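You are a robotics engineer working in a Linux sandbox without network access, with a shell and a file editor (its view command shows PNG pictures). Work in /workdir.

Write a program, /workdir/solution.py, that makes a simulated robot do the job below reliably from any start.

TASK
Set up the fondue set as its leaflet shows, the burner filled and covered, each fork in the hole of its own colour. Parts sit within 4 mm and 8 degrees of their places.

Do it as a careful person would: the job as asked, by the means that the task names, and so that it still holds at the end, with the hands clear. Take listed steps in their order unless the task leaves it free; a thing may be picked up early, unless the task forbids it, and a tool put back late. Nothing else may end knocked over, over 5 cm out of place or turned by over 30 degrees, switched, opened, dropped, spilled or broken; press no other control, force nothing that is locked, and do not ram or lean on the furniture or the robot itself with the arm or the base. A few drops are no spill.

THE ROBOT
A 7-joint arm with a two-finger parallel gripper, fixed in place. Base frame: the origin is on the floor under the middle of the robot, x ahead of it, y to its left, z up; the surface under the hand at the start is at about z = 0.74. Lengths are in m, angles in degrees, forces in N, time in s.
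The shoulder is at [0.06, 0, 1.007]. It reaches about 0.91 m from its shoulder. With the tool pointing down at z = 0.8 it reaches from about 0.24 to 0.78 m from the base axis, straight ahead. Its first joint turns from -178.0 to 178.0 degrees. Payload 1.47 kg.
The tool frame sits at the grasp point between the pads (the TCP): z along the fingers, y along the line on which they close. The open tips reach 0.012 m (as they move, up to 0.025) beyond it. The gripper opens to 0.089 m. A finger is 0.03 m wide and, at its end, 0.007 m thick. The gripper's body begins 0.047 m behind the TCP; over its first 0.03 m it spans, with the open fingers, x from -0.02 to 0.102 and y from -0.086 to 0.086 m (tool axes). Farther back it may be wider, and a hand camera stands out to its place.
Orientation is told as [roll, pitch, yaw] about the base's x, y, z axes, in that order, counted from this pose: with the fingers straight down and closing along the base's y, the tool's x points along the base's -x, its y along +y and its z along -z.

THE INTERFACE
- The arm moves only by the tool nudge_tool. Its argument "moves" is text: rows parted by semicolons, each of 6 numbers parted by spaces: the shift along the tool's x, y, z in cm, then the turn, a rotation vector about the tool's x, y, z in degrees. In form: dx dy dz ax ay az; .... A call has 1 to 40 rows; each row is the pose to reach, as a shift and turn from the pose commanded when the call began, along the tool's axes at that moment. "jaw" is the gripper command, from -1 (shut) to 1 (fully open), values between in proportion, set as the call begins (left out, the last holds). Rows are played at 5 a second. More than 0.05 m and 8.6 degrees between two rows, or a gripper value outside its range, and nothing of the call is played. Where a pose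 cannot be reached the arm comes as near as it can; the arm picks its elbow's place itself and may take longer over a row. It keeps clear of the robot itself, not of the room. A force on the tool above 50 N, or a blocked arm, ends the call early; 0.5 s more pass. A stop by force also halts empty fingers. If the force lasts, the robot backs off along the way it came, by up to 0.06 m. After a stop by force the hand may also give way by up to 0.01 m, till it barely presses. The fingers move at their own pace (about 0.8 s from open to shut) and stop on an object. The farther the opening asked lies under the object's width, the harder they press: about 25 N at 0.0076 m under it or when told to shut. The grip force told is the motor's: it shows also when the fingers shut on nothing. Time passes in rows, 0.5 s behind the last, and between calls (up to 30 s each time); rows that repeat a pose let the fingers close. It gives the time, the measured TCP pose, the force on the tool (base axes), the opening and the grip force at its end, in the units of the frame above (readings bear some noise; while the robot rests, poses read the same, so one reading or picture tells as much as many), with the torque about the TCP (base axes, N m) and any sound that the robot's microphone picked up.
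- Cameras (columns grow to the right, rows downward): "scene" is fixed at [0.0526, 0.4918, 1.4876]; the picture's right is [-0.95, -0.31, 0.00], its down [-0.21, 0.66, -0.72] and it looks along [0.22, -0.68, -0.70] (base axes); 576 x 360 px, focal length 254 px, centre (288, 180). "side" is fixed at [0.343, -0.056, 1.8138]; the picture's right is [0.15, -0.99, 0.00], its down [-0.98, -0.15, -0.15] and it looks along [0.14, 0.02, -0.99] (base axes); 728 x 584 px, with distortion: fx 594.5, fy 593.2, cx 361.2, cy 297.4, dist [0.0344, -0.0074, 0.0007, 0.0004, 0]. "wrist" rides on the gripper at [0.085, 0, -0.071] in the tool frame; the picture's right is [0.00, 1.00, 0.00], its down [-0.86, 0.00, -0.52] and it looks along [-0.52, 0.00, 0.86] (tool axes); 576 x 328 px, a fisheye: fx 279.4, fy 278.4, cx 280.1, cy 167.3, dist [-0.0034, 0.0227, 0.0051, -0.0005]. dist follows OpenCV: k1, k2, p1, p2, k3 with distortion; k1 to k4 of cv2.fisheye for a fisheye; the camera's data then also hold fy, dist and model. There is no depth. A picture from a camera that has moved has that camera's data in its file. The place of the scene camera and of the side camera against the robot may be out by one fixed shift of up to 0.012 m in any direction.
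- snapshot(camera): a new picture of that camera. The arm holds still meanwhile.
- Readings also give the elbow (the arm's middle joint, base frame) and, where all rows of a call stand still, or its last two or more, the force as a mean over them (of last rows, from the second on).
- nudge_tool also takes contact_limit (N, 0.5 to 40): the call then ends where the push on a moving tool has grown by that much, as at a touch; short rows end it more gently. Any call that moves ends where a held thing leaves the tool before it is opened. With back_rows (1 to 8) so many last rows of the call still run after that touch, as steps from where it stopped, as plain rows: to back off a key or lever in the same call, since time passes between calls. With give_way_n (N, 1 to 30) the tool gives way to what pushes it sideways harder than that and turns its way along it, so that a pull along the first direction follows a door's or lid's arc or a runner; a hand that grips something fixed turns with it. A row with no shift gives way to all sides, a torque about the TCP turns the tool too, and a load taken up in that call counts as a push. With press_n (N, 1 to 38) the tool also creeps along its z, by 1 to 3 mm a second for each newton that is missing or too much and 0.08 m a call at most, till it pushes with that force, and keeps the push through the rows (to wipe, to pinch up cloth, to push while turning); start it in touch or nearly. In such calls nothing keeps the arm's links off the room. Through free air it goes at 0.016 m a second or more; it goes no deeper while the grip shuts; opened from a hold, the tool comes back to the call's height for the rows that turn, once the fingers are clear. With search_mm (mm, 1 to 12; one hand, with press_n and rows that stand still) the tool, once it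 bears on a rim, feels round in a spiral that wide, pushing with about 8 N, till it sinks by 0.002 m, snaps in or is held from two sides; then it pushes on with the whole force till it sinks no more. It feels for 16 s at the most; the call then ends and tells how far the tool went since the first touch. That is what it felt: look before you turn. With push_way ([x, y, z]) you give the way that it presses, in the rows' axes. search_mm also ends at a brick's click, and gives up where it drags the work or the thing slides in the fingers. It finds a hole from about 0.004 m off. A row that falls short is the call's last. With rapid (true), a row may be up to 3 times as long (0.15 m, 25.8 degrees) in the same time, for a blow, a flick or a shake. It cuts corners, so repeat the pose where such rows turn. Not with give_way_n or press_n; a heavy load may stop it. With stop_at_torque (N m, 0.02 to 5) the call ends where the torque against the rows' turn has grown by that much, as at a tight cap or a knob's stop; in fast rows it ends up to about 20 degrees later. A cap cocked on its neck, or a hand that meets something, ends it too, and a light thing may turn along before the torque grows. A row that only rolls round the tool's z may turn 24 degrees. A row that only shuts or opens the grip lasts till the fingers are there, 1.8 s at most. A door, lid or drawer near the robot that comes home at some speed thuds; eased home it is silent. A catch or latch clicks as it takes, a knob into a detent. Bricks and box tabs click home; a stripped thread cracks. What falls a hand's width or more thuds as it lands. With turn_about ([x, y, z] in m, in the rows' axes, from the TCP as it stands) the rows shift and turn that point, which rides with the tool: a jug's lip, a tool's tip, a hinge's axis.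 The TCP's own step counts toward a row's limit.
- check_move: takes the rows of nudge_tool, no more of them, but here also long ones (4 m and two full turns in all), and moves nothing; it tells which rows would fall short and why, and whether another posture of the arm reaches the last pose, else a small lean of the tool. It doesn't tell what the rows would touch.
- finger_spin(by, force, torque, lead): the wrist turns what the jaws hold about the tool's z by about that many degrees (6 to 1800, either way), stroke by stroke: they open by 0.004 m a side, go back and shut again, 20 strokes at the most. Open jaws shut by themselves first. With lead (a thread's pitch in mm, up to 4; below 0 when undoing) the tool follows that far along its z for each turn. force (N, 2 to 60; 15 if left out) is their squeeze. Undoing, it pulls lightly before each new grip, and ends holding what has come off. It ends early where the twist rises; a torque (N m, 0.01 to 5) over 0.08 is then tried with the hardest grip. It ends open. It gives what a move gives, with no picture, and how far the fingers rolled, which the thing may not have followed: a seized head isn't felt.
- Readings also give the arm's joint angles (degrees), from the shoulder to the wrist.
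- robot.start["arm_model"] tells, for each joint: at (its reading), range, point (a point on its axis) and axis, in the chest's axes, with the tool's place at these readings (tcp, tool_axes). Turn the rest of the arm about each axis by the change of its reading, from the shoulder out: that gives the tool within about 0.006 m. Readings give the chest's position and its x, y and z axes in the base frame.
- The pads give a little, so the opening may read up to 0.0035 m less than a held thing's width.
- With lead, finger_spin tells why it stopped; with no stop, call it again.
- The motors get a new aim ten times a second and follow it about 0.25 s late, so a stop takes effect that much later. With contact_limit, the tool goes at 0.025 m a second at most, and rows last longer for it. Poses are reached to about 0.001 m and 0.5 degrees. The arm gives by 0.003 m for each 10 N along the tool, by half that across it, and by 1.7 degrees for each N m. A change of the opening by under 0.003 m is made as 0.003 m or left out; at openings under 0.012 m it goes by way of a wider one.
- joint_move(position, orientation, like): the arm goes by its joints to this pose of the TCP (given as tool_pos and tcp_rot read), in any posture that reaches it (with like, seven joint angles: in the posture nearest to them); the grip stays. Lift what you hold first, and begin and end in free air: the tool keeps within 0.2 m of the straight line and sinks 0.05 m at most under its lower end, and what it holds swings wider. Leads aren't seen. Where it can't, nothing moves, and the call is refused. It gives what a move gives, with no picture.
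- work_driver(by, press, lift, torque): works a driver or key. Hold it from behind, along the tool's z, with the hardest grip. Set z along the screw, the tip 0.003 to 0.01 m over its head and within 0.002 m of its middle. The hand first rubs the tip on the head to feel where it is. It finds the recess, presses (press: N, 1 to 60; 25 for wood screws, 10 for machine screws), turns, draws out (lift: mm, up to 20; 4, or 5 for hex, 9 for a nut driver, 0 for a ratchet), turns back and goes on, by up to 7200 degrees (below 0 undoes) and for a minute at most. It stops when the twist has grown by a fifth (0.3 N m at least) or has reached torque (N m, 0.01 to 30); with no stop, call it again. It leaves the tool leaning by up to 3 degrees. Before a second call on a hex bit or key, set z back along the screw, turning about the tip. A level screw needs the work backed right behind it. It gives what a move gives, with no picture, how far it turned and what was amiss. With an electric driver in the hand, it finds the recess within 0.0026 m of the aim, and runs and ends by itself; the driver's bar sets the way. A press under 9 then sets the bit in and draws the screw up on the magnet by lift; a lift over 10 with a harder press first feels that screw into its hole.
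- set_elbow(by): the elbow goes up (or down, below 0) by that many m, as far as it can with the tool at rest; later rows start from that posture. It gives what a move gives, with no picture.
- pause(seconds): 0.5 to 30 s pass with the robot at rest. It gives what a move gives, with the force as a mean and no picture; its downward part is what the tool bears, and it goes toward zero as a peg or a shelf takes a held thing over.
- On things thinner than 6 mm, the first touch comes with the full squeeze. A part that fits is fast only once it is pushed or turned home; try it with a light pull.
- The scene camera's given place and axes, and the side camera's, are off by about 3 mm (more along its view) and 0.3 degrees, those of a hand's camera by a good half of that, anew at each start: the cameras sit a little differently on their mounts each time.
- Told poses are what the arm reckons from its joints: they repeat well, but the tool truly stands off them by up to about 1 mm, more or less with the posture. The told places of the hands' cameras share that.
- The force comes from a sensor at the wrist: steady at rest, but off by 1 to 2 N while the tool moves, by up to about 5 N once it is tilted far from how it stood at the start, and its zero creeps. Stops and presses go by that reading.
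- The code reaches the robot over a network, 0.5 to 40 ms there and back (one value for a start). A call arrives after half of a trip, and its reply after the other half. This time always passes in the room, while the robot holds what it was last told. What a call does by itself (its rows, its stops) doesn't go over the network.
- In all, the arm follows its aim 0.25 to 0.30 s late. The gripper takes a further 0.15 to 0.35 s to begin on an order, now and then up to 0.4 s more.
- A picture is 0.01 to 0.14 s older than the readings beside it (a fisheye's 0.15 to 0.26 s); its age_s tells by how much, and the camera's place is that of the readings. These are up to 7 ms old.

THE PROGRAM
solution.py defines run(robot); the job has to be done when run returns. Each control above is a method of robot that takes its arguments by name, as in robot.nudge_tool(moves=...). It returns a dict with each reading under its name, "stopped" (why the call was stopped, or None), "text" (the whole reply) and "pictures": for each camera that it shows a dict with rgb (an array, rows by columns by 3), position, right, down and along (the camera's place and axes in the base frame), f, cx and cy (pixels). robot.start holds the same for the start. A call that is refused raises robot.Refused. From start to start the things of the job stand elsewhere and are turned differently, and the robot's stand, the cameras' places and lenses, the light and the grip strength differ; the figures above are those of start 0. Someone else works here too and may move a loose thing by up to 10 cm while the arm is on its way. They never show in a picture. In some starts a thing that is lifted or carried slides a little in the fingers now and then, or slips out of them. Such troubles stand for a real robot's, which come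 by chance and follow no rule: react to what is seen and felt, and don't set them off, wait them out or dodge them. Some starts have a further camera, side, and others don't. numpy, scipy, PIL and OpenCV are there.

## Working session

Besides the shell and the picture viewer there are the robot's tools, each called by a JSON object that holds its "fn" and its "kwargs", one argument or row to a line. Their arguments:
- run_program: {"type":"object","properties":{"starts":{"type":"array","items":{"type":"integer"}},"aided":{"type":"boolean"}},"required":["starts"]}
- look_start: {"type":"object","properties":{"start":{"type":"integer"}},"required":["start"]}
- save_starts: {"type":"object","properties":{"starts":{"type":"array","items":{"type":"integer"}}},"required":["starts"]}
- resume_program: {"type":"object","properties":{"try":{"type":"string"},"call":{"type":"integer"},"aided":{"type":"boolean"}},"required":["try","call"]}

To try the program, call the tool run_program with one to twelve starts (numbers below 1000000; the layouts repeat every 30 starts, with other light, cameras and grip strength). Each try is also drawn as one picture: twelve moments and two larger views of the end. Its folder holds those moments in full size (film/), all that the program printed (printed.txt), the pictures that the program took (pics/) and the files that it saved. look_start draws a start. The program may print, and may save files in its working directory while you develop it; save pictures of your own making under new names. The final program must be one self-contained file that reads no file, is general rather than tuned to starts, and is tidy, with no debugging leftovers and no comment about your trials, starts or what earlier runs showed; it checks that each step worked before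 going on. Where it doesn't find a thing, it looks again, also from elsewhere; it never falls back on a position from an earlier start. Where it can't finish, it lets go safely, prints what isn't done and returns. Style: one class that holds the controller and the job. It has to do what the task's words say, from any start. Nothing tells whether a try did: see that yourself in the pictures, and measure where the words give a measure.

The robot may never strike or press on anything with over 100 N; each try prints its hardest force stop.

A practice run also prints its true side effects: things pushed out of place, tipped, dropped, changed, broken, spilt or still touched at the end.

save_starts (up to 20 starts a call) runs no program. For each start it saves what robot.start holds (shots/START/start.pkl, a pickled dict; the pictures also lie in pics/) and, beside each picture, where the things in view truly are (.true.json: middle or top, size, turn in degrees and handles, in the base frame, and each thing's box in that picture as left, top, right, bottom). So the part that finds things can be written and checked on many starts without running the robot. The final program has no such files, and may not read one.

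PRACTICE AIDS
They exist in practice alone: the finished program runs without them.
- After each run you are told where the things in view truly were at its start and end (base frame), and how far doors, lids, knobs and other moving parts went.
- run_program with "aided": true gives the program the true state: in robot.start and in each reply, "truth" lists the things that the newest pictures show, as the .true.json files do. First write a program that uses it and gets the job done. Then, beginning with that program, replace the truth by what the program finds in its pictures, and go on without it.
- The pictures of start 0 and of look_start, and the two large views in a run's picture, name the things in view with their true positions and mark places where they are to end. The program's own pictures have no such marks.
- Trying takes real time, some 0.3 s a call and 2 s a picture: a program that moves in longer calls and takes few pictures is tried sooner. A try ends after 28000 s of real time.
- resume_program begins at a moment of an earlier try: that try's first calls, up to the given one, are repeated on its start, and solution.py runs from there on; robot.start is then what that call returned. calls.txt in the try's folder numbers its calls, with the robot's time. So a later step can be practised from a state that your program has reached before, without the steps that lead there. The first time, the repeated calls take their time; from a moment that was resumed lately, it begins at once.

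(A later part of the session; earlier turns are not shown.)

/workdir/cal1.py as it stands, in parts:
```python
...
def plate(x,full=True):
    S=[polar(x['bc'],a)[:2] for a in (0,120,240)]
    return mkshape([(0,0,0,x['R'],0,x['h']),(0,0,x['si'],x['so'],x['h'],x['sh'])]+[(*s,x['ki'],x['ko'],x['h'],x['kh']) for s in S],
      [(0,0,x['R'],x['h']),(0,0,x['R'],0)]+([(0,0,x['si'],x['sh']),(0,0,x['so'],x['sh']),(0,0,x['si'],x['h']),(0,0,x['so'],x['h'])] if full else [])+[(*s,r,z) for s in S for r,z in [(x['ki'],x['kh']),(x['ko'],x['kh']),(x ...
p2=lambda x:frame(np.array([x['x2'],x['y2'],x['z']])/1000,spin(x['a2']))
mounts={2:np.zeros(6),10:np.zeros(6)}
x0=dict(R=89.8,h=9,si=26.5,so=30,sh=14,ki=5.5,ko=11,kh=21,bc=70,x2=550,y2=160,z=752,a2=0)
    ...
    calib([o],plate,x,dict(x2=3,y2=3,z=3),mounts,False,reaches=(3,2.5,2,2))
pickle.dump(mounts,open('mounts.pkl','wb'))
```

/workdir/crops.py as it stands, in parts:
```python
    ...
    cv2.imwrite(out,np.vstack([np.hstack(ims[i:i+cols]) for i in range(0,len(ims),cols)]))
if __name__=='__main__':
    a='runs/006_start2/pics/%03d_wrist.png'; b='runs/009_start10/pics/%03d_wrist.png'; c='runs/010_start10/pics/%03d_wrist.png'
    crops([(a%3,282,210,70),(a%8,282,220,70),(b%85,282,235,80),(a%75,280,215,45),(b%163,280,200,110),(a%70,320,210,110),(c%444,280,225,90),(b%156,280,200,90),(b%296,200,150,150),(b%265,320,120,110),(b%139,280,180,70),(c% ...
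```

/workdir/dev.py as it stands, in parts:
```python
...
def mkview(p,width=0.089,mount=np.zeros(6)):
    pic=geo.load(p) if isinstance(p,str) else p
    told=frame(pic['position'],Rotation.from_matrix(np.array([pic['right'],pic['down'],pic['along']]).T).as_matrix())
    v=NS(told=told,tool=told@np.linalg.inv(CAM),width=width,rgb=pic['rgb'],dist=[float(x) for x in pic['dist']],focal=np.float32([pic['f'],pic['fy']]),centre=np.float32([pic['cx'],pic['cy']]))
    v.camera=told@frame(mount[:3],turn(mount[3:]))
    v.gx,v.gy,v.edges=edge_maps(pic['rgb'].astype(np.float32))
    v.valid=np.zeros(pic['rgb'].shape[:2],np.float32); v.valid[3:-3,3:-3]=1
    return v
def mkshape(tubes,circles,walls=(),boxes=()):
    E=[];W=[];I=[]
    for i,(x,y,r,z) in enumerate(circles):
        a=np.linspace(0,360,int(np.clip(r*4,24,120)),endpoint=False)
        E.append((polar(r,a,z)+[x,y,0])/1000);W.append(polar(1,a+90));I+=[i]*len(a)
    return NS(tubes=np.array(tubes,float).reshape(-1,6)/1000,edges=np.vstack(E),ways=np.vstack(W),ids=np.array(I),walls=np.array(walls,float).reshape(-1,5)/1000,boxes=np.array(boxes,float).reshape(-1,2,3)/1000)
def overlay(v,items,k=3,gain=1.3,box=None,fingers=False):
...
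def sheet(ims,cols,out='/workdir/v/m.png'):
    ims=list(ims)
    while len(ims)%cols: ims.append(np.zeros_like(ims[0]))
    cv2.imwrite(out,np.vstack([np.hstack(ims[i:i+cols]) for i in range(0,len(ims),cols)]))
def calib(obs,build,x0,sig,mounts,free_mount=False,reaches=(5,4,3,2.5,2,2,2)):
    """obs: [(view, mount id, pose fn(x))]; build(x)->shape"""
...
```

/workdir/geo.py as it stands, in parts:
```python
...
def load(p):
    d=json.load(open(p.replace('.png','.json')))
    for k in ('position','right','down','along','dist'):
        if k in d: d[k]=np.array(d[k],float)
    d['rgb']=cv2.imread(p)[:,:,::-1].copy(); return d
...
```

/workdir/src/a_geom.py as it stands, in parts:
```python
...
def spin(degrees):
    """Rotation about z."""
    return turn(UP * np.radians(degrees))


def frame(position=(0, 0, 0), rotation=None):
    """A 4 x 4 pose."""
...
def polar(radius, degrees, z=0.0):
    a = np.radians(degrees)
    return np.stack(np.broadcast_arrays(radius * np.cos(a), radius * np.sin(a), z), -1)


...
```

View /workdir/v/m.png

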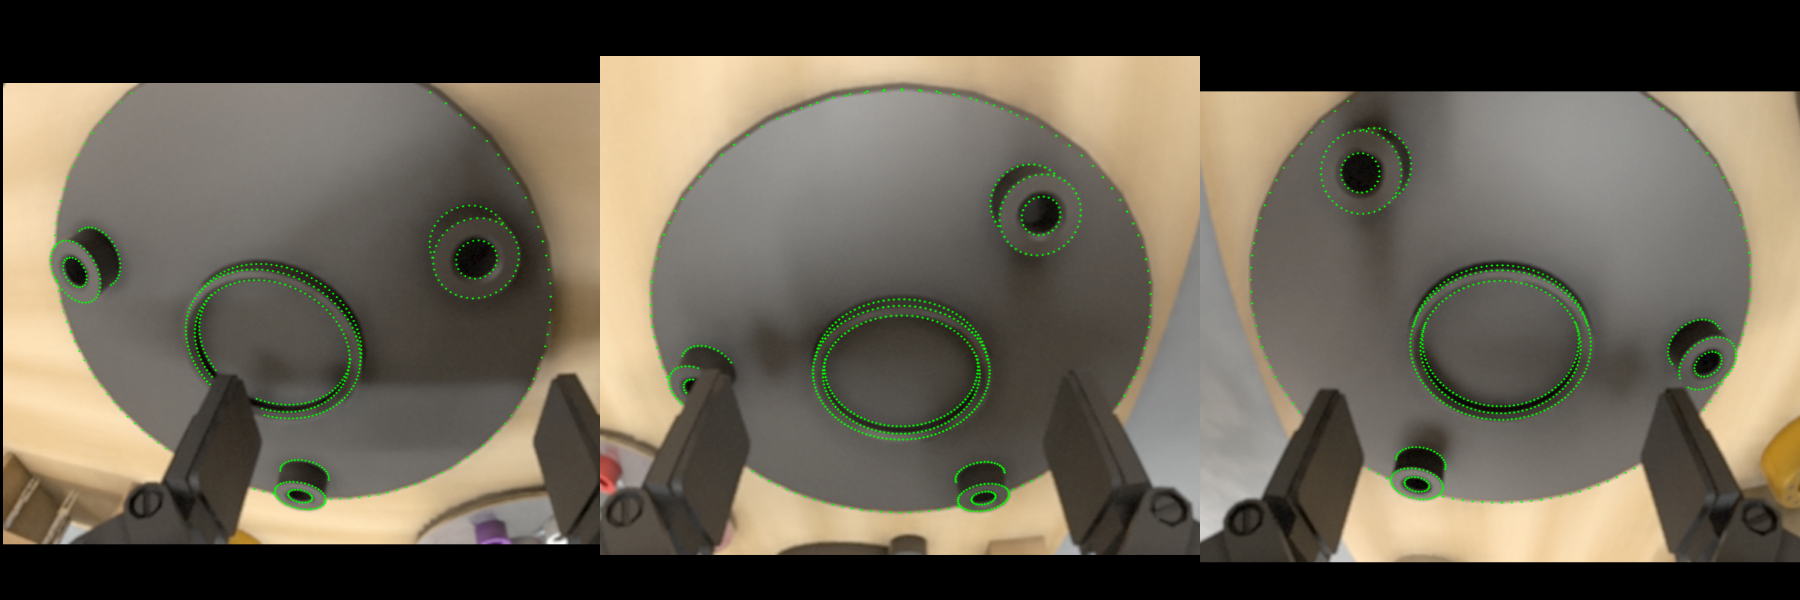

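```bash
cd /workdir; cat > cal2.py <<'E'
from dev import *
import contextlib,io
src=open('cal1.py').read(); exec(src[src.index("a='runs"):src.index("mounts={")])
c='runs/010_start10/pics/%03d_wrist.png'
mounts=pickle.load(open('mounts.pkl','rb')); mounts[10]=np.zeros(6)
xp=dict(R=90,h=9.5,si=26.2,so=29.5,sh=13.5,ki=5.2,ko=11,kh=21.2,bc=70.1,x2=550,y2=10,z=752,a2=0)
obs=[(mkview(b%i,w),10,p2) for i,w in [(2,.089),(5,.089),(28,.05),(32,.05),(34,.05),(72,.06),(106,.075),(139,.035),(163,.017),(94,0),(159,.017)]]
with contextlib.redirect_stdout(io.StringIO()):
  x=calib(obs,lambda x:plate(x,False),xp,dict(x2=3,y2=3,a2=1),mounts,True,reaches=(8,8,6,6,5,4,4,3,3))
x=calib(obs,lambda x:plate(x,False),x,dict(x2=3,y2=3,a2=1,R=1,h=1,kh=1,ki=1,ko=1,bc=1),mounts,True,reaches=(3,3,2.5,2,2,2));print(mounts[10]*1000)
pickle.dump(mounts,open('mounts.pkl','wb'))
ims=[]
def P(i,a=0): return lambda x:frame(np.array([x['x%d'%i],x['y%d'%i],x.get('z%d'%i,752)])/1000,spin(x.get('a%d'%i,0)))
def do(name,obs,build,x0,pos,dims,show):
    print(name)
    with contextlib.redirect_stdout(io.StringIO()): x=calib(obs,build,x0,{k:3 for k in pos},mounts,reaches=(5,4,3,3))
    x=calib(obs,build,x,{k:2 for k in pos+dims},mounts,reaches=(4,3,3,2.5,2,2,2))
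    for i in show: ims.append(overlay(obs[i][0],[(build(x),obs[i][2](x))],box=480,k=2))
    return x
if __name__=='__main__':
  cup=lambda x:mkshape([(0,0,x['ri'],x['ro'],0,x['h']),(0,0,0,x['ri']+1,0,x['f'])],[(0,0,x['ro'],x['h']),(0,0,x['ri'],x['h']),(0,0,x['ri'],x['f']),(0,0,x['ro'],0)])
  do('cup',[(mkview(b%i,w),10,P(0)) for i,w in [(9,.07),(11,.07),(16,.07),(2,.089)]]+[(mkview(a%i),2,P(1)) for i in (3,57,61)],cup,dict(ri=22.5,ro=25,h=24,f=4,x0=651,y0=-266,x1=498,y1=-31.5),['x0','y0','x1','y1'],['ri','ro','h','f'],[2,4])
  gel=lambda x:mkshape([(0,0,0,x['rb'],0,x['h']),(0,0,0,x['ro'],x['b'],x['h'])],[(0,0,x['ro'],x['h']),(0,0,x['ri'],x['h']),(0,0,x['ro'],x['b']),(0,0,x['rb'],x['f'])])
  fs=[f for f in sorted(glob.glob('runs/009_start10/pics/*wrist.png'))]; n=[int(os.path.basename(f)[:3]) for f in fs]; print(n[10:20])
  do('gel',[(mkview(b%i,w),10,P(0)) for i,w in [(n[12],.06),(n[13],.06),(n[14],.06),(2,.089)]]+[(mkview(a%i),2,P(1)) for i in (3,8,57)],gel,dict(ri=19.5,ro=20.5,rb=20,h=30,b=25,f=2,x0=578,y0=-138,x1=474,y1=-104.5),['x0','y0','x1','y1'],['ri','ro','h','f','b','rb'],[2,5])
  col=lambda x:mkshape([(0,0,26,x['ro'],0,x['h']),(0,0,x['ri'],x['ro'],21,x['h'])],[(0,0,x['ro'],x['h']),(0,0,x['ri'],x['h']),(0,0,x['ro'],0),(0,0,x['ri'],x['b'])])
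  do('collar',[(mkview(b%i,w),10,P(0)) for i,w in [(77,.075),(80,.075),(85,.075),(98,0),(163,.017)]]+[(mkview(a%i),2,P(1)) for i in (18,35)],col,dict(ri=16,ro=28.5,h=25,b=21,x0=698,y0=20,x1=720,y1=83.5),['x0','y0','x1','y1'],['ri','ro','h','b'],[1,2])
  sn=lambda x:mkshape([(0,0,0,x['ro'],x['d0'],x['d1']),(0,0,0,x['rk'],x['d1'],x['h2'])],[(0,0,x['ro'],x['d1']),(0,0,x['ro'],x['d0']),(0,0,x['rk'],x['d1']),(0,0,x['rk'],x['h2']),(0,0,x['rt'],x['h'])])
  do('snuffer',[(mkview(b%i,w),10,P(0)) for i,w in [(111,.035),(114,.035),(117,.035),(2,.089)]]+[(mkview(a%i),2,P(1)) for i in (13,75,23)],sn,dict(ro=22,d0=4,d1=6.5,rk=7.8,rt=5.5,h=24.5,h2=22,x0=462,y0=-155,x1=612,y1=-168.5),['x0','y0','x1','y1'],['ro','d0','d1','rk','rt','h','h2'],[2,5])
  leg=lambda x:mkshape([(0,0,0,x['r'],x['s0'],x['s1']),(0,0,0,x['p'],x['s1'],x['p1'])],[(0,0,x['r'],x['s0']),(0,0,x['r'],x['s1']),(0,0,x['p'],x['s1']),(0,0,x['p'],x['p1']),(0,0,x['t'],x['h'])])
  do('leg',[(mkview(b%i,w),10,P(0)) for i,w in [(146,.035),(150,.035),(156,.017),(180,.035),(184,.035)]]+[(mkview(a2%44),2,P(1))],leg,dict(r=8.5,s0=11,s1=89,p=4.7,p1=97,t=3,h=100,x0=480,y0=225,z0=755,x1=479,y1=374.5,z1=755),['x0','y0','x1','y1'],['r','s0','s1','p','p1','t','h'],[1,4,5])
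  def ring(x):
    S=[polar(x['bc'],a)[:2] for a in (0,120,240)]
    return mkshape([(0,0,x['ri'],x['ro'],0,x['h'])]+[(*s,x['li'],x['lo'],0,x['lh']) for s in S],[(0,0,r,z) for r in (x['ri'],x['ro']) for z in (0,x['h'])]+[(*s,r,z) for s in S for r in (x['li'],x['lo']) for z in (x['lh'],0)])
  do('ring',[(mkview(b%i,w),10,P(0)) for i,w in [(241,.035),(244,.035),(247,.035),(180,.035),(150,.035)]]+[(mkview(a2%39),2,P(1)),(mkview(a%48),2,P(1))],ring,dict(ri=46,ro=60,h=12,bc=70,li=6,lo=11,lh=12,x0=580,y0=210,x1=579,y1=359.5,a0=0,a1=0),['x0','y0','x1','y1','a0','a1'],['ri','ro','h','bc','li','lo','lh'],[2])
  sheet(ims,4)
E
python3 cal2.py
```

```text
x2=548.72(0.04) y2=10.36(0.04) a2=-0.03(0.04) R=90.94(0.06) h=8.78(0.43) kh=20.75(0.42) ki=5.70(0.04) ko=10.84(0.03) bc=70.10(0.06)
  per circle n/weight/rms: 0:1133/0.57/0.47 1:149/0.77/0.31 2:264/0.40/0.63 3:473/0.39/0.43 4:239/0.58/0.39 5:256/0.47/0.51 6:459/0.37/0.47 7:243/0.54/0.40 8:214/0.58/0.41 9:391/0.40/0.38 10:221/0.58/0.40
[-0.2447  0.2964  2.5371 -2.0313 -1.3548 -1.2312]
cup
x0=650.23(0.05) y0=-265.27(0.09) x1=497.82(0.11) y1=-31.36(0.06) ri=22.55(0.05) ro=24.26(0.05) h=24.43(0.09) f=3.54(0.17)
  per circle n/weight/rms: 0:576/0.37/0.53 1:540/0.52/0.38 2:199/0.45/0.35 3:269/0.20/0.62
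[32, 34, 38, 43, 45, 50, 52, 55, 59, 63]
gel
x0=577.20(0.07) y0=-137.45(0.07) x1=474.30(0.08) y1=-104.64(0.06) ri=19.33(0.05) ro=19.48(0.05) h=30.62(0.07) f=4.89(0.22) b=25.00(2.00) rb=20.55(0.11)
  per circle n/weight/rms: 0:546/0.50/0.53 1:539/0.54/0.48 3:262/0.57/0.46
collar
x0=696.85(0.04) y0=20.59(0.05) x1=719.81(0.10) y1=85.28(0.10) ri=16.86(0.04) ro=27.10(0.04) h=25.50(0.07) b=23.00(0.15)
  per circle n/weight/rms: 0:722/0.56/0.43 1:458/0.51/0.46 2:295/0.22/0.75 3:289/0.44/0.54
snuffer
x0=460.84(0.08) y0=-154.27(0.05) x1=612.09(0.09) y1=-168.37(0.07) ro=22.09(0.04) d0=6.95(0.12) d1=8.13(0.13) rk=7.01(0.08) rt=6.18(0.10) h=24.40(0.15) h2=22.83(0.20)
  per circle n/weight/rms: 0:561/0.55/0.42 1:329/0.60/0.39 2:105/0.46/0.51 3:196/0.31/0.54 4:168/0.40/0.54
leg
x0=478.74(0.03) y0=225.31(0.08) x1=479.25(0.16) y1=374.17(0.11) r=8.41(0.04) s0=12.26(0.47) s1=89.39(0.17) p=4.96(0.05) p1=98.13(0.18) t=3.03(0.05) h=100.48(0.14)
  per circle n/weight/rms: 0:101/0.59/0.38 1:172/0.60/0.29 2:78/0.43/0.37 3:144/0.42/0.31 4:144/0.54/0.32
ring
x0=579.19(0.03) y0=210.24(0.03) x1=578.63(0.06) y1=359.45(0.06) a0=0.13(0.03) a1=-0.34(0.06) ri=47.02(0.03) ro=61.34(0.03) h=11.08(0.06) bc=70.38(0.05) li=6.67(0.05) lo=11.25(0.04) lh=11.85(0.06)
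  per circle n/weight/rms: 0:510/0.60/0.41 1:801/0.41/0.56 2:223/0.54/0.41 3:741/0.42/0.53 4:180/0.34/0.66 5:71/0.36/0.57 6:295/0.33/0.45 7:80/0.48/0.43 8:168/0.31/0.61 9:44/0.35/0.42 10:252/0.41/0.40 11:77/0.44/0.48 12:167/0.45/0.46 13:37/0.33/0.44 14:277/0.47/0.32 15:55/0.48/0.49
```

View /workdir/v/m.png

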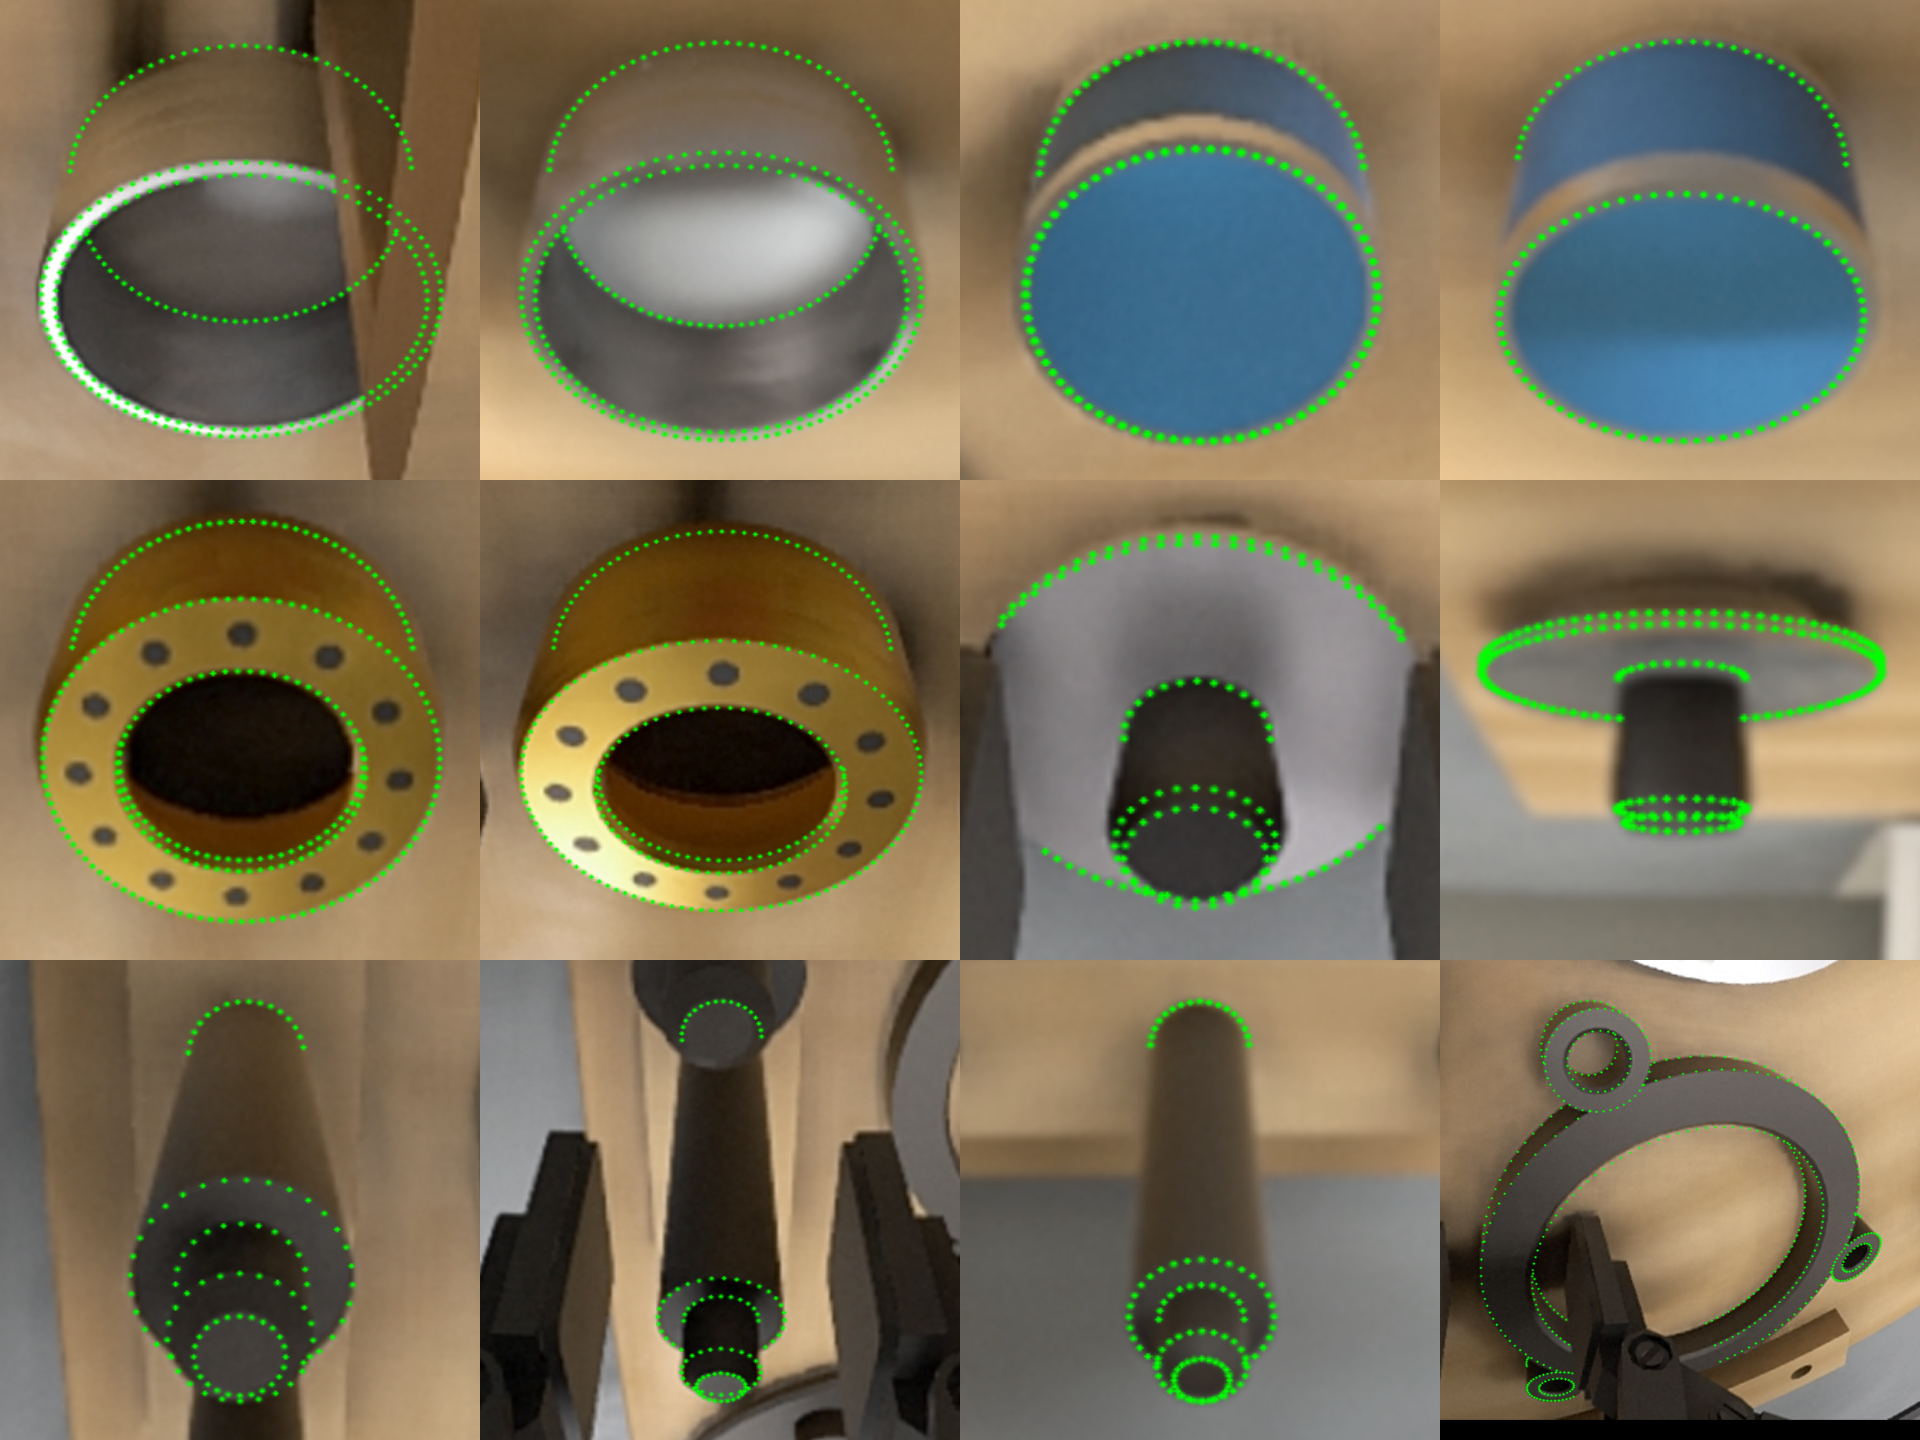

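```bash
cd /workdir && ls && cat src/a_geom.py src/c_vision.py
```

```text
__pycache__
base.py
cal1.py
cal2.py
crop.py
crops.py
dev.py
explore1.py
geo.py
kin.py
leaf.py
mont.py
mounts.pkl
mp.py
orth.py
pics
runs
shots
solution.py
src
start0
tab.py
tab.txt
v
# ---------------------------------------------------------------- geometry

UP = np.array([0.0, 0.0, 1.0])
DOWN = np.diag([-1.0, 1.0, -1.0])


def turn(vector):
    """Rotation matrix of a rotation vector (radians)."""
    return Rotation.from_rotvec(vector).as_matrix()


def spin(degrees):
    """Rotation about z."""
    return turn(UP * np.radians(degrees))


def frame(position=(0, 0, 0), rotation=None):
    """A 4 x 4 pose."""
    pose = np.eye(4)
    pose[:3, 3] = position
    if rotation is not None:
        pose[:3, :3] = rotation
    return pose


def shifted(pose, offset):
    return frame(pose[:3, 3] + offset, pose[:3, :3])


def carry(pose, points):
    """Points of a pose's frame, told in its parent frame (one pose or a stack of them)."""
    return points @ np.swapaxes(pose[..., :3, :3], -1, -2) + pose[..., None, :3, 3]


def inside(pose, points):
    """Points of the parent frame, told in the pose's frame."""
    return (points - pose[:3, 3]) @ pose[:3, :3]


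def heading(pose):
    return np.degrees(np.arctan2(pose[1, 0], pose[0, 0]))


def lean(pose):
    """Angle in degrees between a pose's z axis and the vertical."""
    return np.degrees(np.arccos(np.clip(pose[2, 2], -1, 1)))


def wrap(degrees, period=360):
    return (degrees + period / 2) % period - period / 2


def polar(radius, degrees, z=0.0):
    a = np.radians(degrees)
    return np.stack(np.broadcast_arrays(radius * np.cos(a), radius * np.sin(a), z), -1)


def grid(*axes):
    return np.stack(np.meshgrid(*axes, indexing="ij"), -1).reshape(-1, len(axes))
# ---------------------------------------------------------------- pictures

def project(view, points):
    """Fisheye pixels of base-frame points."""
    q = inside(view.camera.astype(points.dtype), points)
    r = np.sqrt(q[..., 0] ** 2 + q[..., 1] ** 2) + 1e-9
    a = np.arctan2(r, q[..., 2])
    s, (k1, k2, k3, k4) = a * a, view.dist
    scale = a * (1 + s * (k1 + s * (k2 + s * (k3 + s * k4)))) / r
    return q[..., :2] * scale[..., None] * view.focal + view.centre


def sample(image, pixels, method=cv2.INTER_LINEAR):
    """Values of an image at any array of pixels; zero outside it."""
    flat = pixels.reshape(-1, 2).astype(np.float32)
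    padded = np.pad(flat, ((0, 256 - len(flat) % 256), (0, 0))).reshape(-1, 256, 2)
    values = cv2.remap(image, padded, None, method)
    return values.reshape(-1, *image.shape[2:])[:len(flat)].reshape(pixels.shape[:-1] + image.shape[2:])


def edge_maps(rgb):
    """Colour gradients, and a map of edge direction (as a doubled angle) whose length saturates at 1."""
    smooth = cv2.GaussianBlur(rgb, (0, 0), 0.6)
    gx, gy = (cv2.Sobel(smooth, cv2.CV_32F, dx, 1 - dx) / 8 for dx in (1, 0))
    xx, yy, xy = (gx * gx).sum(-1), (gy * gy).sum(-1), (gx * gy).sum(-1)
    faint = 2 * np.percentile(xx + yy, 40) + (0.3 + 0.02 * cv2.GaussianBlur(smooth.mean(-1), (0, 0), 2)) ** 2
    return gx, gy, np.dstack([xx - yy, 2 * xy]) / (xx + yy + faint)[..., None].astype(np.float32)


def hand_boxes(width):
    """Fingers, knuckles, body and camera as boxes (low corner, high corner) in the tool frame."""
    w, tip = width / 2, finger_tip(width)
    side = [[(-0.015, w, tip - 0.038), (0.015, w + 0.007, tip)],
            [(-0.009, w, tip - 0.038), (0.009, w + 0.014, tip - 0.021)],
            [(-0.016, w + 0.003, tip - 0.069), (0.016, w + 0.021, tip - 0.038)],
            [(-0.011, w + 0.003, tip - 0.085), (0.011, w + 0.036, tip - 0.050)]]
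    mirrored = [[(a[0], -b[1], a[2]), (b[0], -a[1], b[2])] for a, b in side]
    rest = [[(-0.022, -0.055, -0.100), (0.022, 0.055, -0.050)],
            [(-0.040, -0.040, -0.200), (0.040, 0.040, -0.075)],
            [(0.030, -0.020, -0.125), (0.070, 0.020, -0.085)],
            [(0.066, -0.022, -0.110), (0.106, 0.022, -0.050)]]
    return np.array(side + mirrored + rest)


def finger_tip(width):
    """How far the finger tips stand beyond the TCP: the fingers swing on parallel links."""
    return np.sqrt(0.055 ** 2 - (width / 2 - 0.009) ** 2) - 0.0303


def behind_boxes(boxes, points, eye):
    """Which points are hidden from the eye by one of these boxes."""
    way = (eye - points + 1e-9)[:, None]
    a, b = (boxes[:, 0] - points[:, None]) / way, (boxes[:, 1] - points[:, None]) / way
    return (np.maximum(np.minimum(a, b).max(-1), 0) < np.minimum(np.maximum(a, b).min(-1), 1)).any(1)


def behind_part(shape, points, eye):
    """Which points are hidden from the eye by a part (all in the part's frame)."""
    hidden = behind_boxes(shape.boxes + [[3e-4], [-3e-4]], points, eye)
    x, y, inner, outer, low, high = (shape.tubes + [0, 0, 2e-4, -2e-4, 2e-4, -2e-4]).T
    way = eye - points + 1e-9
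    a, b = (low - points[:, 2:]) / way[:, 2:], (high - points[:, 2:]) / way[:, 2:]
    first, last = np.maximum(np.minimum(a, b), 0), np.minimum(np.maximum(a, b), 1)
    px, py, wx, wy = points[:, :1] - x, points[:, 1:2] - y, way[:, :1], way[:, 1:2]
    nearest = np.minimum(np.maximum(-(px * wx + py * wy) / (wx * wx + wy * wy), first), last)
    r0, r1, least = (np.hypot(px + t * wx, py + t * wy) for t in (first, last, nearest))
    return hidden | ((first < last) & (least < outer) & (np.maximum(r0, r1) > inner)).any(1)


def in_sight(view, shape, pose, points, others=()):
    """Which of a part's points lie in the picture, hidden by neither the part, the hand nor the others."""
    eye, world = view.camera[:3, 3], carry(pose, points)
    seen = sample(view.valid, project(view, world)) > 0.99
    seen &= ~behind_part(shape, points, inside(pose, eye))
    fingers = hand_boxes(view.width)[:8] + [[-0.0008], [0.0008]]
    seen &= ~behind_boxes(fingers, inside(view.tool, world), inside(view.tool, eye))
    for other in others:
        seen &= ~behind_part(other.shape, inside(other.pose, world), inside(other.pose, eye))
    return seen


def outline(view, shape, pose, others=()):
    """Points on a part's visible edges and the edges' directions, in the part's frame."""
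    eye = inside(pose, view.camera[:3, 3])
    points, ways = [shape.edges], [shape.ways]
    for x, y, radius, low, high in shape.walls:
        far = np.hypot(eye[0] - x, eye[1] - y)
        z = np.arange(low + 0.001, high - 0.0005, 0.0015)
        if far > 0.15 * abs(eye[2] - high) + radius:
            for side in (-1, 1):
                angle = np.arctan2(eye[1] - y, eye[0] - x) + side * np.arccos(radius / far)
                points.append(polar(radius, np.degrees(angle), z) + [x, y, 0])
                ways.append(np.tile(UP, (len(z), 1)))
    points, ways = np.vstack(points), np.vstack(ways)
    seen = in_sight(view, shape, pose, points, others)
    return points[seen], ways[seen]


def edge_pixels(view, poses, points, ways):
    """Pixels of edge points and the edges' unit normals in the picture."""
    pixels = project(view, carry(poses, points))
    along = project(view, carry(poses, points + ways * 0.001)) - pixels
    along /= np.linalg.norm(along, axis=-1, keepdims=True) + 1e-9
    return pixels, along[..., ::-1] * [1, -1]


def edge_support(image, pixels, normals):
    """Up to 1 where the picture has an edge that runs as predicted, down to -1 where one crosses."""
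    e = sample(image, pixels)
    return e[..., 0] * (normals[..., 0] ** 2 - normals[..., 1] ** 2) + 2 * e[..., 1] * normals.prod(-1)


def edge_offsets(view, pixels, normals, reach):
    """How far along each normal the nearest clear edge lies (pixels), and how clear it is."""
    steps = np.arange(-reach, reach + 0.1, 0.5)
    spots = pixels[:, None] + normals[:, None] * steps[:, None]
    slope = np.linalg.norm(sample(view.gx, spots, cv2.INTER_CUBIC) * normals[:, None, :1]
                           + sample(view.gy, spots, cv2.INTER_CUBIC) * normals[:, None, 1:], axis=-1)
    before, middle, after = slope[:, :-2], slope[:, 1:-1], slope[:, 2:]
    peaks = np.sqrt(middle) * ((middle >= before) & (middle > after)) * np.exp(-(steps[1:-1] / reach) ** 2)
    best = np.arange(len(pixels)), peaks.argmax(1)
    bend = np.minimum(before[best] - 2 * middle[best] + after[best], -1e-6)
    offsets = steps[1:-1][best[1]] + 0.25 * np.clip((before[best] - after[best]) / bend, -1, 1)
    clear = edge_support(view.edges, pixels + normals * offsets[:, None], normals)
    return offsets, np.clip(clear, 0, 1) ** 2 * (peaks[best] > 0)
```

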